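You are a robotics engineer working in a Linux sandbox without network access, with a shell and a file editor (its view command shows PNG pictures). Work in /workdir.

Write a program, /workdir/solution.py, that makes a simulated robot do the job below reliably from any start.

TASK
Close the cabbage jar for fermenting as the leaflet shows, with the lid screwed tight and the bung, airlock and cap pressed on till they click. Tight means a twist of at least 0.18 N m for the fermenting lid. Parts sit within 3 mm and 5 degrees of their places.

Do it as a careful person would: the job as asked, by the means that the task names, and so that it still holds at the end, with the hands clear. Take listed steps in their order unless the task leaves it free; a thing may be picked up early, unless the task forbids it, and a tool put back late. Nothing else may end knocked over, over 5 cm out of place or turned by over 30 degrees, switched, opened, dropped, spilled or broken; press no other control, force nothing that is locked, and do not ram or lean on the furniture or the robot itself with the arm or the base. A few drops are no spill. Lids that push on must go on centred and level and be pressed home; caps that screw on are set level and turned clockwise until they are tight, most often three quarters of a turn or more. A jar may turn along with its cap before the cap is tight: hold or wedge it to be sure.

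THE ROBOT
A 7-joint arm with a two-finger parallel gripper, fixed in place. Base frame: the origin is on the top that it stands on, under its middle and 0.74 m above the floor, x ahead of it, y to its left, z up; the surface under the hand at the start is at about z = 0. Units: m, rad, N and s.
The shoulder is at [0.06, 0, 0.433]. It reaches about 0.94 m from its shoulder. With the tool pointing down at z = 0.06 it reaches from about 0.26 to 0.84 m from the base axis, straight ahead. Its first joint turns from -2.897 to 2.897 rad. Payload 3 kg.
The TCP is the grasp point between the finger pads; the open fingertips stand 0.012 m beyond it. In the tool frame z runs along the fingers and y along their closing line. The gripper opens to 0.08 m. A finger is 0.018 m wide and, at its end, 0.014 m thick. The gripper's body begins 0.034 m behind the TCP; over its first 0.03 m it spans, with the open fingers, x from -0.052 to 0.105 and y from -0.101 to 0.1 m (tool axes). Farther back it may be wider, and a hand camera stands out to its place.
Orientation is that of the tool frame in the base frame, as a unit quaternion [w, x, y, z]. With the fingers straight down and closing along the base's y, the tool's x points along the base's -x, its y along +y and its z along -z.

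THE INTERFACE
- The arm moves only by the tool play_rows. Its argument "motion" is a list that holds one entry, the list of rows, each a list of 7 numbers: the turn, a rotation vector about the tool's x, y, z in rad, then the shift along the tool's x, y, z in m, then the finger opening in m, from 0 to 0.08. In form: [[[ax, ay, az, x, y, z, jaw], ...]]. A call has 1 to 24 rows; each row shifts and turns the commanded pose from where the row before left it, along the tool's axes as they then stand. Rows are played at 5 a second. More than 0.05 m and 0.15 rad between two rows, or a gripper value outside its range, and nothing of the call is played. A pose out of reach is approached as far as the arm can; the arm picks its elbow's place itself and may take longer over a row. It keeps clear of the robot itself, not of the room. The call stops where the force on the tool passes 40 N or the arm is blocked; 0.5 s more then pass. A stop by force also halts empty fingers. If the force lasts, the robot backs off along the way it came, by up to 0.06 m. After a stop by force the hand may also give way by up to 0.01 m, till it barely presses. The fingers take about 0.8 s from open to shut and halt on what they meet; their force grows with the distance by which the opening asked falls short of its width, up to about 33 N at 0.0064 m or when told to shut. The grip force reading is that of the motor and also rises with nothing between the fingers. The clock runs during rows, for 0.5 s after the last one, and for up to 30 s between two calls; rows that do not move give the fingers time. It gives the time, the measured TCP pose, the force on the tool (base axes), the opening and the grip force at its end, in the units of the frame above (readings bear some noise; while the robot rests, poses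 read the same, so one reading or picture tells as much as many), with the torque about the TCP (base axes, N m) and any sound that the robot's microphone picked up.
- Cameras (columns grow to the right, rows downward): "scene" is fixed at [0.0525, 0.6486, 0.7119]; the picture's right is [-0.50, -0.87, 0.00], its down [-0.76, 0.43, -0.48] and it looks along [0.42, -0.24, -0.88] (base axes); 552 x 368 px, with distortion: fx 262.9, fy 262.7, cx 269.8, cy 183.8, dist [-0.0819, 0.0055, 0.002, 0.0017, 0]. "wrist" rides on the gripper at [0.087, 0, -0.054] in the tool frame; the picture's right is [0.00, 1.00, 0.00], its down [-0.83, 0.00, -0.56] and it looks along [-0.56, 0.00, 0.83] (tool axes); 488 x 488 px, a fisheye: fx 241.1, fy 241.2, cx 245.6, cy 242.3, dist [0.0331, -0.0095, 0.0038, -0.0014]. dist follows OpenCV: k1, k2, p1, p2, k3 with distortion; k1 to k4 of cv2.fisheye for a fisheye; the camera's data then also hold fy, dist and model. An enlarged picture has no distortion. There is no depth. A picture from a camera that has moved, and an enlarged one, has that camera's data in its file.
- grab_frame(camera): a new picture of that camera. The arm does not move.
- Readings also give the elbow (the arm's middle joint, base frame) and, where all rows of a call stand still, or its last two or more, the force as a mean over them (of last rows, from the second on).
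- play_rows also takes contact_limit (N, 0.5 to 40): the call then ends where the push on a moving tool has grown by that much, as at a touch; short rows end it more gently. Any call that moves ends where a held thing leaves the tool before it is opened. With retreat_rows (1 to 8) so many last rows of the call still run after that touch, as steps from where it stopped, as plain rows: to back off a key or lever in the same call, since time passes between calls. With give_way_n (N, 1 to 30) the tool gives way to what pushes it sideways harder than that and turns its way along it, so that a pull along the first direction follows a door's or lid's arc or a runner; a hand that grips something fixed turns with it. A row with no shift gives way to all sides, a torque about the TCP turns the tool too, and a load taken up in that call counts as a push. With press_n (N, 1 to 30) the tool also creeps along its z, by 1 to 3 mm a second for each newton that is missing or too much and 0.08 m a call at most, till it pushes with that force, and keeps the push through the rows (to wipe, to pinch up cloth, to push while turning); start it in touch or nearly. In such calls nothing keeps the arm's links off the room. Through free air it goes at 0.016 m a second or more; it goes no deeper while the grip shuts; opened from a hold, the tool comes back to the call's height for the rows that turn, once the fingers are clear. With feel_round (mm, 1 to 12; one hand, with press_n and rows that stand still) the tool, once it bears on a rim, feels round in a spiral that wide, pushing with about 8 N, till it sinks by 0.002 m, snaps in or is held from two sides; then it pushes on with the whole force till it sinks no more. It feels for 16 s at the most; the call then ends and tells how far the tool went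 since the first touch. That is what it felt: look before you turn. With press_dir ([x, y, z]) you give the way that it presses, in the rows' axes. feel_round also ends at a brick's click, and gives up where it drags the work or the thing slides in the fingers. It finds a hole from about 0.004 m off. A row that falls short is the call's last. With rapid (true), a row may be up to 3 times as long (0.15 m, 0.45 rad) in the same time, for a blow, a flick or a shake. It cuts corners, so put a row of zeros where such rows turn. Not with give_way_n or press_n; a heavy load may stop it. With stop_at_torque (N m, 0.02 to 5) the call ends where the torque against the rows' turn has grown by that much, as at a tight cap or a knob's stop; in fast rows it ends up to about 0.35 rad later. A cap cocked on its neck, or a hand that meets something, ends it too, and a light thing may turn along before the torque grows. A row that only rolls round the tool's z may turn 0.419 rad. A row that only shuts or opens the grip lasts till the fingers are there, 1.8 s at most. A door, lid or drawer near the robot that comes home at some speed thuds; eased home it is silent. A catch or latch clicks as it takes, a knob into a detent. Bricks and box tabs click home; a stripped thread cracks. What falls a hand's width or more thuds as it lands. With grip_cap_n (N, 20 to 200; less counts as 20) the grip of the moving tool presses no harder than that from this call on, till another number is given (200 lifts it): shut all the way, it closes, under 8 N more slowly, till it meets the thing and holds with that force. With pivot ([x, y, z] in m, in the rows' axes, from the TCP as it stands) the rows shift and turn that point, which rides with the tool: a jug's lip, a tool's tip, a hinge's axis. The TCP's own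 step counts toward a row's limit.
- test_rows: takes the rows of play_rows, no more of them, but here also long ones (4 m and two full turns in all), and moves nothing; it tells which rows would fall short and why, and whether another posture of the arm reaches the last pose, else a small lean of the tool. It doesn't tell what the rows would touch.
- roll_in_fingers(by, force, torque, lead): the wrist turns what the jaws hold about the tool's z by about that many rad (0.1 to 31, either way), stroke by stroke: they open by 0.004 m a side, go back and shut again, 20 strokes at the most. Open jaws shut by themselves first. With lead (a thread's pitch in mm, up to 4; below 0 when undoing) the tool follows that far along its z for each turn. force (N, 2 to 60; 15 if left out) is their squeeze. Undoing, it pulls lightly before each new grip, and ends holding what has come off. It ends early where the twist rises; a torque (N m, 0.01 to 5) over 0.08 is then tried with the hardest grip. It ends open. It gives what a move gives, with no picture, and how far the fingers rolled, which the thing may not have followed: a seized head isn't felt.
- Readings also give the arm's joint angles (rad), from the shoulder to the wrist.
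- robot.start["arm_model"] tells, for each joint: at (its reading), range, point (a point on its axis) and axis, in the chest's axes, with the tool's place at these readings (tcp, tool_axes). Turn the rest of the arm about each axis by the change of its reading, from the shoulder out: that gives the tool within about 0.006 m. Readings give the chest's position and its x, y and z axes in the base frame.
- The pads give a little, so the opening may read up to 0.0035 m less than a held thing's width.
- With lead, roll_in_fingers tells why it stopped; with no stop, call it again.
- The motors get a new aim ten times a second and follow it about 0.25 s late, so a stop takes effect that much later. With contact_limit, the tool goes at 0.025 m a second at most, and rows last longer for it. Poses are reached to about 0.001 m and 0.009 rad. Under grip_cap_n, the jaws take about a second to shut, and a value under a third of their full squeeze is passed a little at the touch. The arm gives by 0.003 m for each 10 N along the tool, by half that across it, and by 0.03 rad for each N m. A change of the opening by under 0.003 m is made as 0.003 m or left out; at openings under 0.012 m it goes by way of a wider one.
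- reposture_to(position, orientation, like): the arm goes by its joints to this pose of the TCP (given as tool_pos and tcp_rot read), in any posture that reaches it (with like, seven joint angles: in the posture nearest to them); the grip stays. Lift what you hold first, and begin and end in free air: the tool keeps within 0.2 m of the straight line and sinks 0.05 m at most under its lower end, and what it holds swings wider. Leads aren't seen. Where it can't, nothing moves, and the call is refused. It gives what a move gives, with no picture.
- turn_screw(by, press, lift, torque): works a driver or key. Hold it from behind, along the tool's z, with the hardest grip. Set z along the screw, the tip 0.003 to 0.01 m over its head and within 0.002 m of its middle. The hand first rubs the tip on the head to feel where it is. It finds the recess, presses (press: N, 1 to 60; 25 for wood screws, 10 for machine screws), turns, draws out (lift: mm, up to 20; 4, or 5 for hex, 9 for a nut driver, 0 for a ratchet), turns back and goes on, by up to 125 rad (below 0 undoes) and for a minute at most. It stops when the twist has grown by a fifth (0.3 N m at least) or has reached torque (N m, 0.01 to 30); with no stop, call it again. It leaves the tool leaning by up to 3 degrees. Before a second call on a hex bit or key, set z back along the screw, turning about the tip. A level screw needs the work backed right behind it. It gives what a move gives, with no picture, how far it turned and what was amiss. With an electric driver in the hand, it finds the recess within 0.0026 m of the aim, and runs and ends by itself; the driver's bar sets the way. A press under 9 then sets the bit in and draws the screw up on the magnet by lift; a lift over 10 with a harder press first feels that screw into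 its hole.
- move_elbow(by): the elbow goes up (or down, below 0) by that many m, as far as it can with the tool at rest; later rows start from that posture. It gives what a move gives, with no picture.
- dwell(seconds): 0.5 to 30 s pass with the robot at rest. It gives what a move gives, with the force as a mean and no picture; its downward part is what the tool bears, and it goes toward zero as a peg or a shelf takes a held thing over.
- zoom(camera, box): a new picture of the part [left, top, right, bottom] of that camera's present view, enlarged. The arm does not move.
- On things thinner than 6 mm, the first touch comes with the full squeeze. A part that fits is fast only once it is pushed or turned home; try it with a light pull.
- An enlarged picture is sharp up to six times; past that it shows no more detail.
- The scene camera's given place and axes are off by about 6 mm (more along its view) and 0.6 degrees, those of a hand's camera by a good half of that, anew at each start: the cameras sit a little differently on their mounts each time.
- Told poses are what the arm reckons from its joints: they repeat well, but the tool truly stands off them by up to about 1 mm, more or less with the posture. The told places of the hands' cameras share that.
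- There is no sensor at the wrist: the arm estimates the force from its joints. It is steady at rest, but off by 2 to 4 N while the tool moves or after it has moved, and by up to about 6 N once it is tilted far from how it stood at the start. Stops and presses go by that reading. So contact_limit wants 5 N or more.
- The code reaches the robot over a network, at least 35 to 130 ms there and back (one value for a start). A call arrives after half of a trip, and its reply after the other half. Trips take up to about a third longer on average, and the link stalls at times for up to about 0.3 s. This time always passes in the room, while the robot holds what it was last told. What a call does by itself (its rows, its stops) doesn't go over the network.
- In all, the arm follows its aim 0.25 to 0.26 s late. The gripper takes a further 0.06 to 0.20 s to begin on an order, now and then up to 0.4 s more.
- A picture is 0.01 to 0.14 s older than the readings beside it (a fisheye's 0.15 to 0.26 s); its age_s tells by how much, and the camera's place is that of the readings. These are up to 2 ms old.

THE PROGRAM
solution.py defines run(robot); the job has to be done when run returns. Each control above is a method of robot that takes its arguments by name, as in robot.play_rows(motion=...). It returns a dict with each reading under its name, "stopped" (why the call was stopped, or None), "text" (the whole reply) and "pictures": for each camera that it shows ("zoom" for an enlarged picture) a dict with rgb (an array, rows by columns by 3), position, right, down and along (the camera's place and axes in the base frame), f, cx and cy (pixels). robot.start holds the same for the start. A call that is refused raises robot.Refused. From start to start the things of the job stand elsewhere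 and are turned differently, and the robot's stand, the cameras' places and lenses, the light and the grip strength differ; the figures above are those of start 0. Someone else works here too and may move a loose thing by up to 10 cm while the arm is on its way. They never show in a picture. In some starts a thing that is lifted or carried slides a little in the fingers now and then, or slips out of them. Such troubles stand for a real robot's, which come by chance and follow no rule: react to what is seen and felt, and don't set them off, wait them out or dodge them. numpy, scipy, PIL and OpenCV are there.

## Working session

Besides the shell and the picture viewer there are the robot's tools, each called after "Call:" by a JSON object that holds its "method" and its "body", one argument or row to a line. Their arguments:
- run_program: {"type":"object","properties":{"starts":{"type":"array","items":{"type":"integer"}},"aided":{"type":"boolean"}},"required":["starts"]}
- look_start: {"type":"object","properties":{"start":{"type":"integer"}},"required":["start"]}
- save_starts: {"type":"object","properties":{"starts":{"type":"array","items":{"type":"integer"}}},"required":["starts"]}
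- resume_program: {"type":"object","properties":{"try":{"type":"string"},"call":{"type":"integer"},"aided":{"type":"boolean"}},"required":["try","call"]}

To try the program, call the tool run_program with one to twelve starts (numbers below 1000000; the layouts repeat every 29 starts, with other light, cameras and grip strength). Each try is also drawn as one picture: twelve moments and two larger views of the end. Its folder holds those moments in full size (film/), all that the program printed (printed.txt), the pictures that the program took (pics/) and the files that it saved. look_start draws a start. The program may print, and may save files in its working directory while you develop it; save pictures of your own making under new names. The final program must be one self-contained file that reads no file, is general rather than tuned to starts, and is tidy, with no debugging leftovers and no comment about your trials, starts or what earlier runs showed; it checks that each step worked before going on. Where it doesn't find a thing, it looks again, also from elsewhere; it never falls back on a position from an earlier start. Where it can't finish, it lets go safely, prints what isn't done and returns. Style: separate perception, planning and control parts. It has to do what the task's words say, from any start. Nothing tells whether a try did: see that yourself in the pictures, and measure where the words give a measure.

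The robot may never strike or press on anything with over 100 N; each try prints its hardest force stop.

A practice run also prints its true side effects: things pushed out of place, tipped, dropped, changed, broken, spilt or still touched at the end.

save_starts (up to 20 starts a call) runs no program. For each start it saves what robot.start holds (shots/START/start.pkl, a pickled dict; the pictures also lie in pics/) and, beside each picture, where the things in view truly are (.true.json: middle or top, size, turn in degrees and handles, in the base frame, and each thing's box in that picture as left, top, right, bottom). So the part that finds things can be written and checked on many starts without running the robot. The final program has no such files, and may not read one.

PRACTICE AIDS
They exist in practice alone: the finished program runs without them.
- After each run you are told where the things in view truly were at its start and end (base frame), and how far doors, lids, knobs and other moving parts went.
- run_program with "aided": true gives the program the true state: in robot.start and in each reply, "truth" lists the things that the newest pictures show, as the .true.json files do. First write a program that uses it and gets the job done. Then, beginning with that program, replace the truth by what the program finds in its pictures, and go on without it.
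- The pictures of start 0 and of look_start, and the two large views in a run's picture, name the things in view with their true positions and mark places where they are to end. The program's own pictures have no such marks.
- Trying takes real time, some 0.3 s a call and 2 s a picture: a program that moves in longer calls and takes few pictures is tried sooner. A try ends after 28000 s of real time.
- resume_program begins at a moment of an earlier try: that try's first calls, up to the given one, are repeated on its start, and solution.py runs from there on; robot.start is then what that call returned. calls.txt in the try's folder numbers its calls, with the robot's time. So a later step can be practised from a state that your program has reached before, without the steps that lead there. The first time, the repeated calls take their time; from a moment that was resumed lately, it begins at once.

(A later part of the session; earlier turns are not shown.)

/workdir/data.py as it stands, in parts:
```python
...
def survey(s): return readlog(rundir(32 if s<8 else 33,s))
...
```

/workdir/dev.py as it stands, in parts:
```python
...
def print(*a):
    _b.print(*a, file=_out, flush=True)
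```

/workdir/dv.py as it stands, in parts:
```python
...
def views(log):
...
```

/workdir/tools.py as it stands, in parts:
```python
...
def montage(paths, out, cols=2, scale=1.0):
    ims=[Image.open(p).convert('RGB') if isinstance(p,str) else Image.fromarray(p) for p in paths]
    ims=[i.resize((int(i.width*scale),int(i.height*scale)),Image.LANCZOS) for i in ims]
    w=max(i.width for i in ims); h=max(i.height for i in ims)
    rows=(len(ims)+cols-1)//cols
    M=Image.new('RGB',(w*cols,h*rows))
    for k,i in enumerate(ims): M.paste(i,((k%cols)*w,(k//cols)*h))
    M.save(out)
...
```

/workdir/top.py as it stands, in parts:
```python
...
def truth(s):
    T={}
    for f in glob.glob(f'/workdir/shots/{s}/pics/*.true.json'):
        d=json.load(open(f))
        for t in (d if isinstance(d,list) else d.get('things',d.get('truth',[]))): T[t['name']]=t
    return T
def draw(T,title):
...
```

```bash
cd /workdir; cat dev.py collect.py data.py dv.py t1.py tools.py; ls runs | tail -30
```

```text
# ---- development logging (not part of the final program)
import pickle as _pickle, time as _time
class Logged:
    def __init__(s, robot):
        s._r = robot; s.start = robot.start; s.Refused = robot.Refused; s.log = [('start', {}, robot.start, '')]; s.T = {}; s.tag = ''
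        s._upd(robot.start); s._f = open('log.pkl', 'wb'); _pickle.dump(s.log[0], s._f)
    def _upd(s, r):
        for t in r.get('truth') or []: s.T[t['name']] = t
    def __getattr__(s, name):
        fn = getattr(s._r, name)
        def call(**k):
            try: r = fn(**k)
            except s.Refused as e:
                _pickle.dump((name, k, 'REFUSED ' + str(e), s.tag), s._f); s._f.flush(); raise
            s._upd(r); _pickle.dump((name, k, r, s.tag), s._f); s._f.flush()
            return r
        return call
_out = open('dev.txt', 'w')
import builtins as _b
def print(*a):
    _b.print(*a, file=_out, flush=True)


def run(robot):
    robot = Logged(robot); kin = Kinematics(robot.start)
    def goto(pose):
        q, ok = kin.solve(pose.p, pose.R, kin.seeds(pose.p, pose.R))
        quat = np.roll(Rotation.from_matrix(pose.R).as_quat(), 1)
        try:
            r = robot.reposture_to(position=pose.p.tolist(), orientation=quat.tolist(), like=q[0].tolist())
        except robot.Refused as e:
            print('refused', np.round(pose.p, 3), ok, np.round(q[0], 2), e); return False
        print(np.round(pose.p, 3), ok, np.round(q[0], 2), np.round(np.array(r['joint angles']) - q[0], 2), r['time'], np.round(1000 * (r['tool_pos'] - pose.p), 1), r['stopped'])
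        robot.dwell(seconds=0.5)
        return True
    if 'cabbage jar' in robot.T: J = flat(robot.T['cabbage jar']['centre'])
    else: J = flat(np.mean([t['centre'] for n, t in robot.T.items() if n in ('airlock bell', 'rubber bung', 'follower disc', 'fermenting lid')], 0))
    a0 = bearing(J - kin.foot)
    for d, r in ((0, 0.42), (55, 0.42), (25, 0.55), (-10, 0.42), (-45, 0.42), (-85, 0.42), (-35, 0.42)):
        a = a0 + np.radians(d)
        if goto(Pose(kin.foot + heading(a) * r + Z * 0.38, hand_down(a + np.pi))) and d not in (0, -35):
            robot.tag = f'tour {d}'; robot.grab_frame(camera='wrist')
    t = robot.T['cabbage jar']; J = flat(t['centre']); a0 = bearing(J - kin.foot)
    yaw = np.radians(45 * round(t['yaw'] / 45) + 45); yaw += np.pi / 2 * np.round(wrap(a0 + np.pi + 0.6 - yaw) / (np.pi / 2))
    goto(Pose(J + Z * 0.36, hand_down(yaw)))
    for k in (1, 0, -1):
        if goto(Pose(J + Z * 0.30, hand_down(yaw + k * np.pi / 2))):
            robot.tag = f'jar {k}'; robot.zoom(camera='wrist', box=[146, 66, 346, 266]); robot.grab_frame(camera='wrist')
    robot.tag = 'scene'; robot.grab_frame(camera='scene')
    print(sorted(robot.T))
import pickle,glob,numpy as np
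def readlog(d):
    out=[]
    with open(d+'/log.pkl','rb') as f:
        while True:
            try: out.append(pickle.load(f))
            except (EOFError,pickle.UnpicklingError): break
    return out
def rundir(n,s): return glob.glob(f'/workdir/runs/{n:03d}_start{s}')[0]
def survey(s): return readlog(rundir(32 if s<8 else 33,s))
def pictures(log):
    out=[]
    for name,k,r,tag in log:
        if isinstance(r,dict):
            for cam,p in (r.get('pictures') or {}).items(): out.append(dict(tag=tag,cam=k.get('camera',cam),zoom=cam=='zoom',pic=p,reply=r,truth={t['name']:t for t in r.get('truth') or []}))
    return out
def truth(log,first=True):
    T={}
    for name,k,r,tag in log:
        if isinstance(r,dict):
            for t in r.get('truth') or []:
                if first: T.setdefault(t['name'],t)
                else: T[t['name']]=t
    return T
import importlib,subprocess,sys,glob,numpy as np,cv2,time
from data import *
from tools import montage
open('/workdir/tmp/lib.py','w').write(''.join(open(f).read() for f in sorted(glob.glob('/workdir/src/*.py'))))
sys.path.insert(0,'/workdir/tmp')
import lib as S
from lib import *
NAME={DISC:'follower disc',WEIGHT:'stoneware weight',SEAL:'rim seal',LID:'fermenting lid',BUNG:'rubber bung',AIRLOCK:'airlock',BELL:'airlock bell',CAP:'airlock cap'}
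def toolpose(r): return Pose(r['tool_pos'],Rotation.from_quat(np.roll(r['tcp_rot'],-1)).as_matrix())
def views(log):
    cams={'wrist':Camera(),'scene':Camera()}; out=[]; last=None
    for name,k,r,tag in log:
        if not isinstance(r,dict): continue
        if 'tool_pos' in r: last=r
        for cam,p in (r.get('pictures') or {}).items():
            c=k.get('camera',cam); t=toolpose(last)
            hand=[s.moved(t) for s in (HAND_BODY[:2] if c=='wrist' else HAND_BODY)+fingers(last['opening'])]
            v=View(p,cams[c],hand); v.tag=tag; v.cam=c; v.zoom=cam=='zoom'; v.tool=t; v.opening=last['opening']; v.truth={t['name']:t for t in r.get('truth') or []}
            if not v.zoom: v.learn_wood()
            out.append(v)
    return out
def overlay(v,items,scale=1,crop=None,text=''):
    im=v.rgb.copy(); o=np.zeros(2)
    if crop is not None:
        c=v.project(crop[0]); h=crop[1]/v.pixel_size(crop[0]); scale=crop[2]/(2*h); o=c-h
        im=cv2.warpAffine(im,np.array([[scale,0,-o[0]*scale],[0,scale,-o[1]*scale]]),(crop[2],crop[2]),flags=cv2.INTER_CUBIC)
    elif scale!=1: im=cv2.warpAffine(im,np.array([[scale,0,0],[0,scale,0.]]),tuple((v.size*scale).astype(int).tolist()),flags=cv2.INTER_CUBIC)
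    for it in items:
        ol=Outline(v,*it)
        for p,b in zip(ol.pixels,ol.border): cv2.circle(im,tuple(np.round((p-o)*scale).astype(int).tolist()),1,(255,0,255) if b else (0,255,255),-1)
    if text: cv2.putText(im,text,(3,14),0,0.45,(255,255,255),3); cv2.putText(im,text,(3,14),0,0.45,(0,0,0),1)
    return im
from dv import *
ims=[]
for s in (0,4,9):
    log=survey(s); V=views(log); T=truth(log)
    j=T['cabbage jar']; J=Pose(flat(j['centre']),turn(Z*np.radians(j['yaw'])))
    l=T['leaflet']; L=Pose(flat(l['centre']),turn(Z*np.radians(l['yaw'])))@Pose((0,-0.0965,0))
    b=T['drying block']; B=Pose(flat(b['centre']),turn(Z*np.radians(b['yaw'])))
    v=[v for v in V if v.tag=='jar 0' and v.zoom][0]; G=[g.moved(J) for g in GLASS]
    t=time.time(); f=match(v,HOLDER,J,(0.005,0.005,0.005,0,0,0.02),screens=G); print(time.time()-t,f.edges,f.colour,f.share,np.round((f.pose.p-J.p)*1000,1))
    ims.append(overlay(v,[(HOLDER,f.pose,G)],scale=1.3))
    for tag in ('tour -10','tour -45'):
        v=[v for v in V if v.tag==tag][0]
        ims.append(overlay(v,[(LEAFLET,L),(BLOCK,B)]+[(p.shape,Pose(flat(T[NAME[p]]['centre']))) for p in PARTS if p is not AIRLOCK],scale=1.3))
montage(ims,'tmp/m1.png',3,1)
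import sys, numpy as np
from PIL import Image
def montage(paths, out, cols=2, scale=1.0):
    ims=[Image.open(p).convert('RGB') if isinstance(p,str) else Image.fromarray(p) for p in paths]
    ims=[i.resize((int(i.width*scale),int(i.height*scale)),Image.LANCZOS) for i in ims]
    w=max(i.width for i in ims); h=max(i.height for i in ims)
    rows=(len(ims)+cols-1)//cols
    M=Image.new('RGB',(w*cols,h*rows))
    for k,i in enumerate(ims): M.paste(i,((k%cols)*w,(k//cols)*h))
    M.save(out)
if __name__=='__main__':
    montage(sys.argv[4:],sys.argv[1],int(sys.argv[2]),float(sys.argv[3]))
017_start13
018_start13
019_start13
020_start13
021_start13
022_start13
023_start13
024_start13
025_start13
026_start13
027_start13
028_start13
029_start13
030_start13
031_start13
032_start0
032_start1
032_start2
032_start3
032_start4
032_start5
032_start6
032_start7
033_start10
033_start11
033_start12
033_start13
033_start14
033_start8
033_start9
```

```bash
cd /workdir; cat > t2.py <<'E'
from dv import *
ims=[]
for s in (0,9):
    log=survey(s); V=views(log); T=truth(log)
    print(s,{k:(v['centre'],v['yaw'],v['size']) for k,v in T.items() if k in('leaflet','drying block','cabbage jar')})
    for v in V:
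        if v.tag in('','tour 55','tour -10','tour -45','tour -85') : ims.append(v.rgb)
montage(ims,'tmp/m1.png',4,0.9)
E
python t2.py; cat top.py | head -50; cat shots/0/pics/*scene.true.json | head -c 2500
```

```text
0 {'cabbage jar': ([0.255, 0.46, 0.079], -90.0, [0.094, 0.094, 0.138]), 'leaflet': ([0.588, 0.507, 0.133], -86.0, [0.42, 0.193, 0.265]), 'drying block': ([0.24, 0.13, 0.011], -90.0, [0.13, 0.06, 0.022])}
9 {'cabbage jar': ([0.435, 0.074, 0.079], -135.0, [0.094, 0.094, 0.138]), 'leaflet': ([0.666, 0.001, 0.133], -145.0, [0.42, 0.193, 0.265]), 'drying block': ([0.191, -0.148, 0.011], -135.0, [0.13, 0.06, 0.022])}
import json,glob,cv2,numpy as np,sys
from tools import montage
def truth(s):
    T={}
    for f in glob.glob(f'/workdir/shots/{s}/pics/*.true.json'):
        d=json.load(open(f))
        for t in (d if isinstance(d,list) else d.get('things',d.get('truth',[]))): T[t['name']]=t
    return T
def draw(T,title):
    k=330; im=np.full((560,520,3),255,np.uint8)
    P=lambda p:(int(260-p[1]*k),int(340-p[0]*k))
    cv2.rectangle(im,P((-0.195,-0.125)),P((0.143,0.22)),(150,150,150),-1)
    for r in (0.2,0.4,0.6,0.78): cv2.circle(im,P((0.06,0)),int(r*k),(220,220,220),1)
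    col={'follower disc':(180,180,180),'stoneware weight':(90,110,140),'rim seal':(255,0,0),'fermenting lid':(0,160,0),'rubber bung':(0,0,0),'airlock':(0,200,220),'airlock bell':(255,160,0),'airlock cap':(0,0,255)}
    for n,t in T.items():
        c=np.array(t.get('centre',t.get('top'))[:2]); y=np.radians(t.get('yaw',0)); sz=t['size']
        if n=='airlock':
            cv2.arrowedLine(im,P(c-0.04*np.array([np.cos(y),np.sin(y)])),P(c+0.04*np.array([np.cos(y),np.sin(y)])),col[n],4,tipLength=0.4)
        elif n in col: cv2.circle(im,P(c),int(sz[0]/2*k),col[n],-1)
        elif n in('green cabbage','kraut mixing bowl'): cv2.circle(im,P(c),int(sz[0]/2*k),(100,100,0),1)
        else:
            if n=='cabbage jar': sz=[.14,.14]
            R=np.array([[np.cos(y),-np.sin(y)],[np.sin(y),np.cos(y)]])
            cv2.polylines(im,[np.array([P(c+R@(np.array(d)*sz[:2]/2)) for d in((1,1),(1,-1),(-1,-1),(-1,1))])],True,(200,0,200) if n=='leaflet' else (120,70,0),2 if n in('leaflet','cabbage jar') else 1)
    cv2.putText(im,title,(5,20),0,0.7,(0,0,0),2)
    return im
if __name__=='__main__':
    montage([draw(truth(s),str(s)) for s in range(15)],'tmp/m1.png',4,0.95)
    for n,t in truth(13).items(): print(t)
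{"time_s": 0.0, "things": [{"name": "follower disc", "centre": [0.067, 0.604, 0.025], "size": [0.068, 0.068, 0.049], "yaw": 113.0, "tilt": 0, "foot_top_z": [0.0, 0.049], "box": [267, 296, 295, 326]}, {"name": "stoneware weight", "centre": [0.248, 0.79, 0.02], "size": [0.064, 0.064, 0.04], "yaw": -61.0, "tilt": 0, "foot_top_z": [0.0, 0.04], "box": [169, 268, 197, 295]}, {"name": "rim seal", "centre": [0.034, 0.787, 0.006], "size": [0.086, 0.086, 0.011], "yaw": 141.0, "tilt": 0, "foot_top_z": [0.0, 0.011], "box": [200, 344, 239, 388]}, {"name": "airlock bell", "centre": [0.279, 0.345, 0.016], "size": [0.023, 0.023, 0.031], "yaw": 39.0, "tilt": 0, "foot_top_z": [0.0, 0.031], "box": [315, 189, 325, 200]}, {"name": "fermenting lid", "centre": [0.027, 0.479, 0.021], "size": [0.095, 0.095, 0.042], "yaw": 175.0, "tilt": 0, "foot_top_z": [0.0, 0.042], "box": [313, 277, 354, 319]}, {"name": "rubber bung", "centre": [0.198, 0.327, 0.011], "size": [0.025, 0.025, 0.021], "yaw": 63.0, "tilt": 0, "foot_top_z": [0.0, 0.021], "box": [336, 209, 346, 219]}, {"name": "airlock", "centre": [0.394, 0.377, 0.017], "size": [0.034, 0.034, 0.079], "yaw": 112.0, "tilt": 90, "foot_top_z": [0.0, 0.034], "box": [282, 157, 302, 179]}, {"name": "airlock cap", "centre": [0.408, 0.252, 0.008], "size": [0.04, 0.04, 0.015], "yaw": -145.0, "tilt": 0, "foot_top_z": [0.0, 0.015], "box": [314, 146, 326, 158]}, {"name": "cabbage jar", "centre": [0.255, 0.46, 0.079], "size": [0.094, 0.094, 0.138], "yaw": -90.0, "tilt": 0, "foot_top_z": [0.01, 0.148], "box": [272, 185, 315, 238]}, {"name": "leaflet", "centre": [0.588, 0.507, 0.133], "size": [0.42, 0.193, 0.265], "yaw": -86.0, "tilt": 0, "foot_top_z": [0.0, 0.265], "box": [124, 54, 294, 198]}]}
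```

View /workdir/tmp/m1.png

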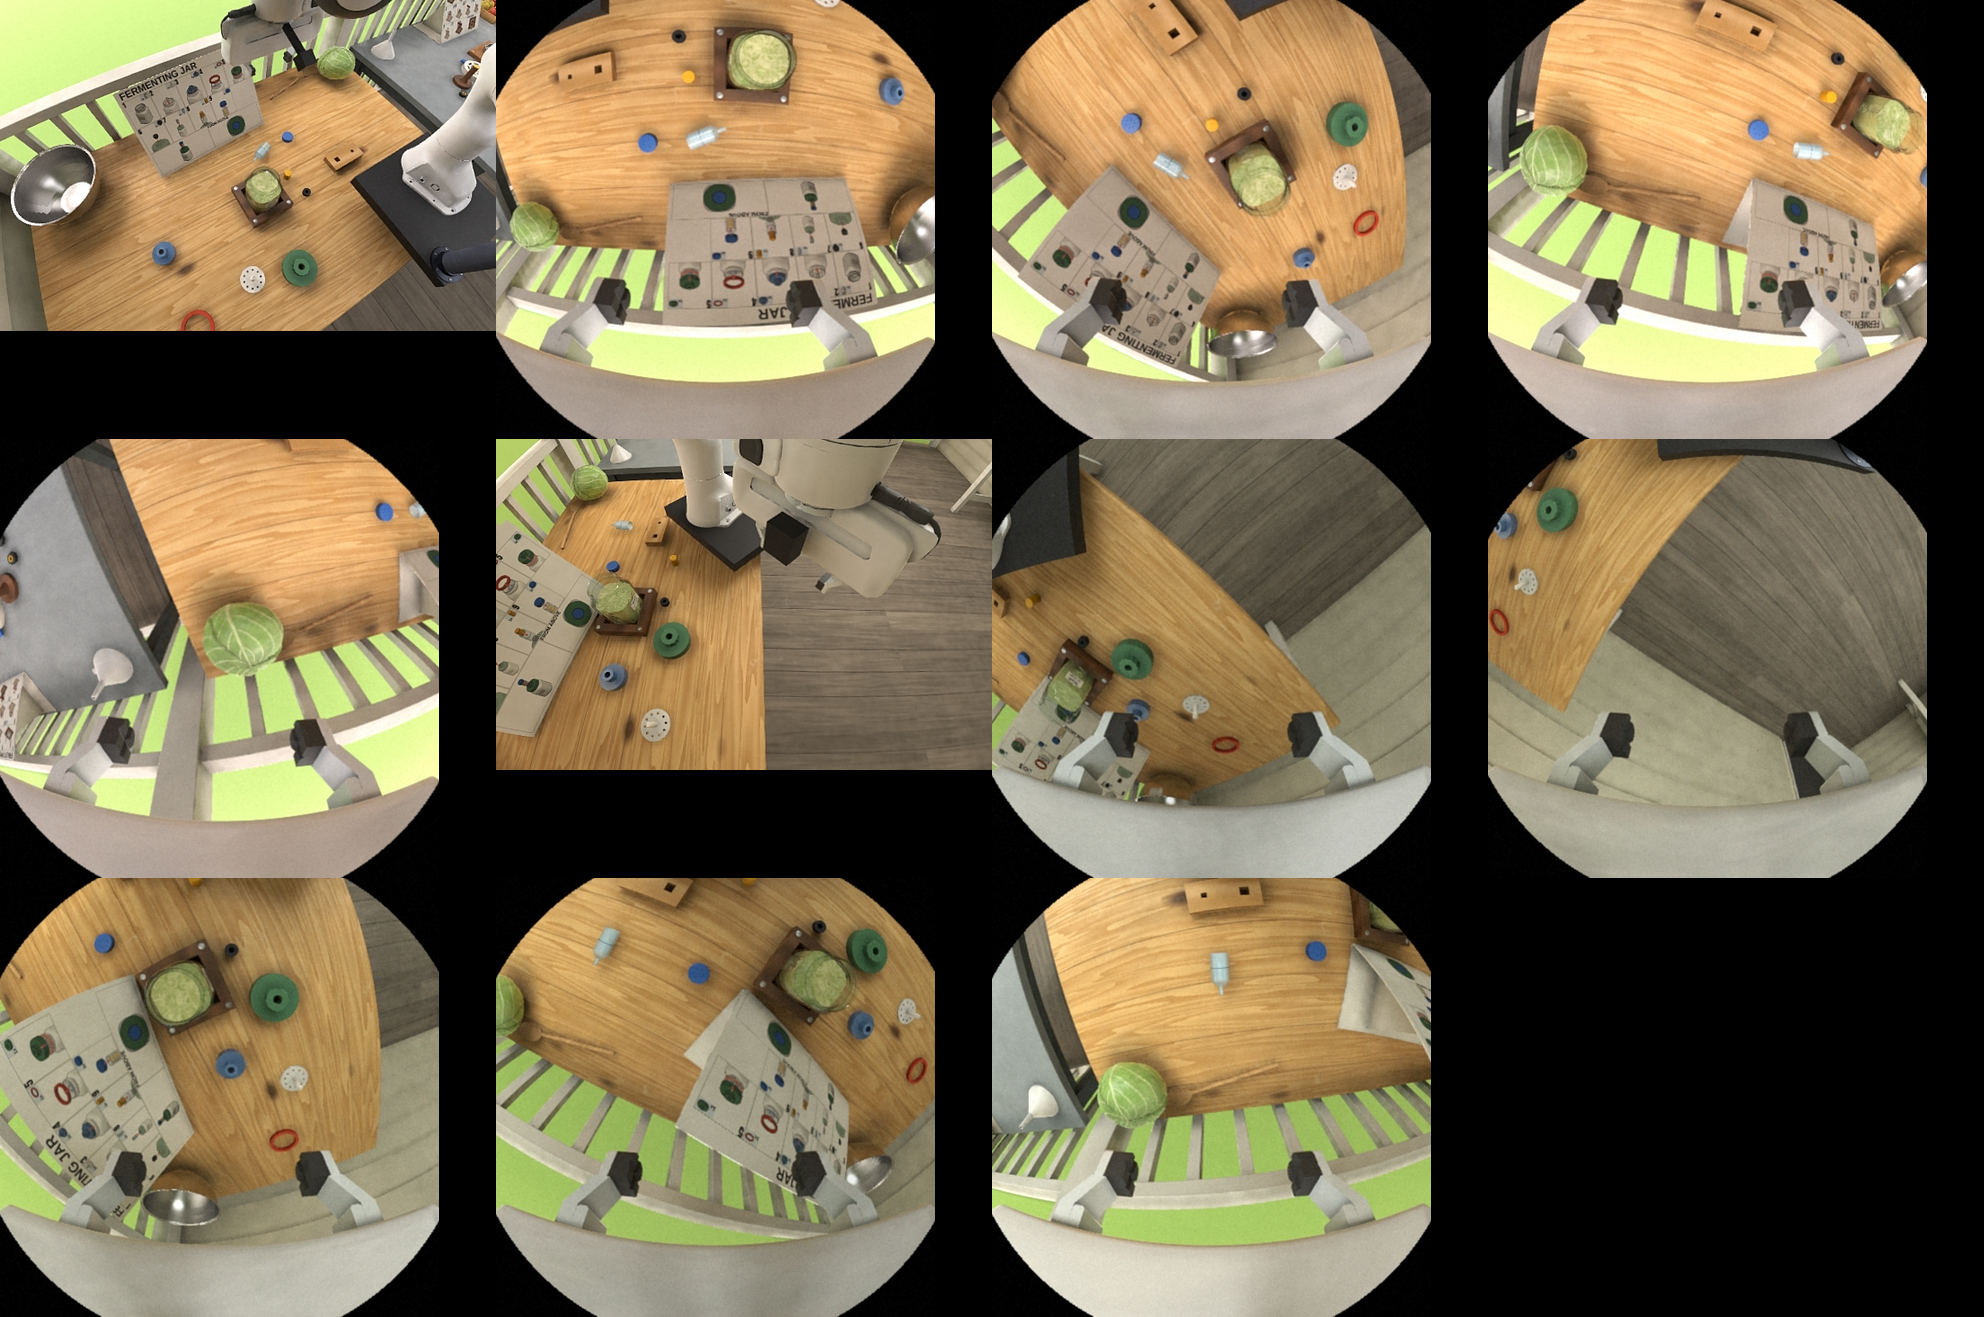

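```bash
cd /workdir; cat > t3.py <<'E'
from data import *
from top import draw
from tools import montage
montage([draw(truth(survey(s)),str(s)) for s in range(15)],'tmp/m1.png',4,0.9)
E
python t3.py
```

```text
(no output)
```

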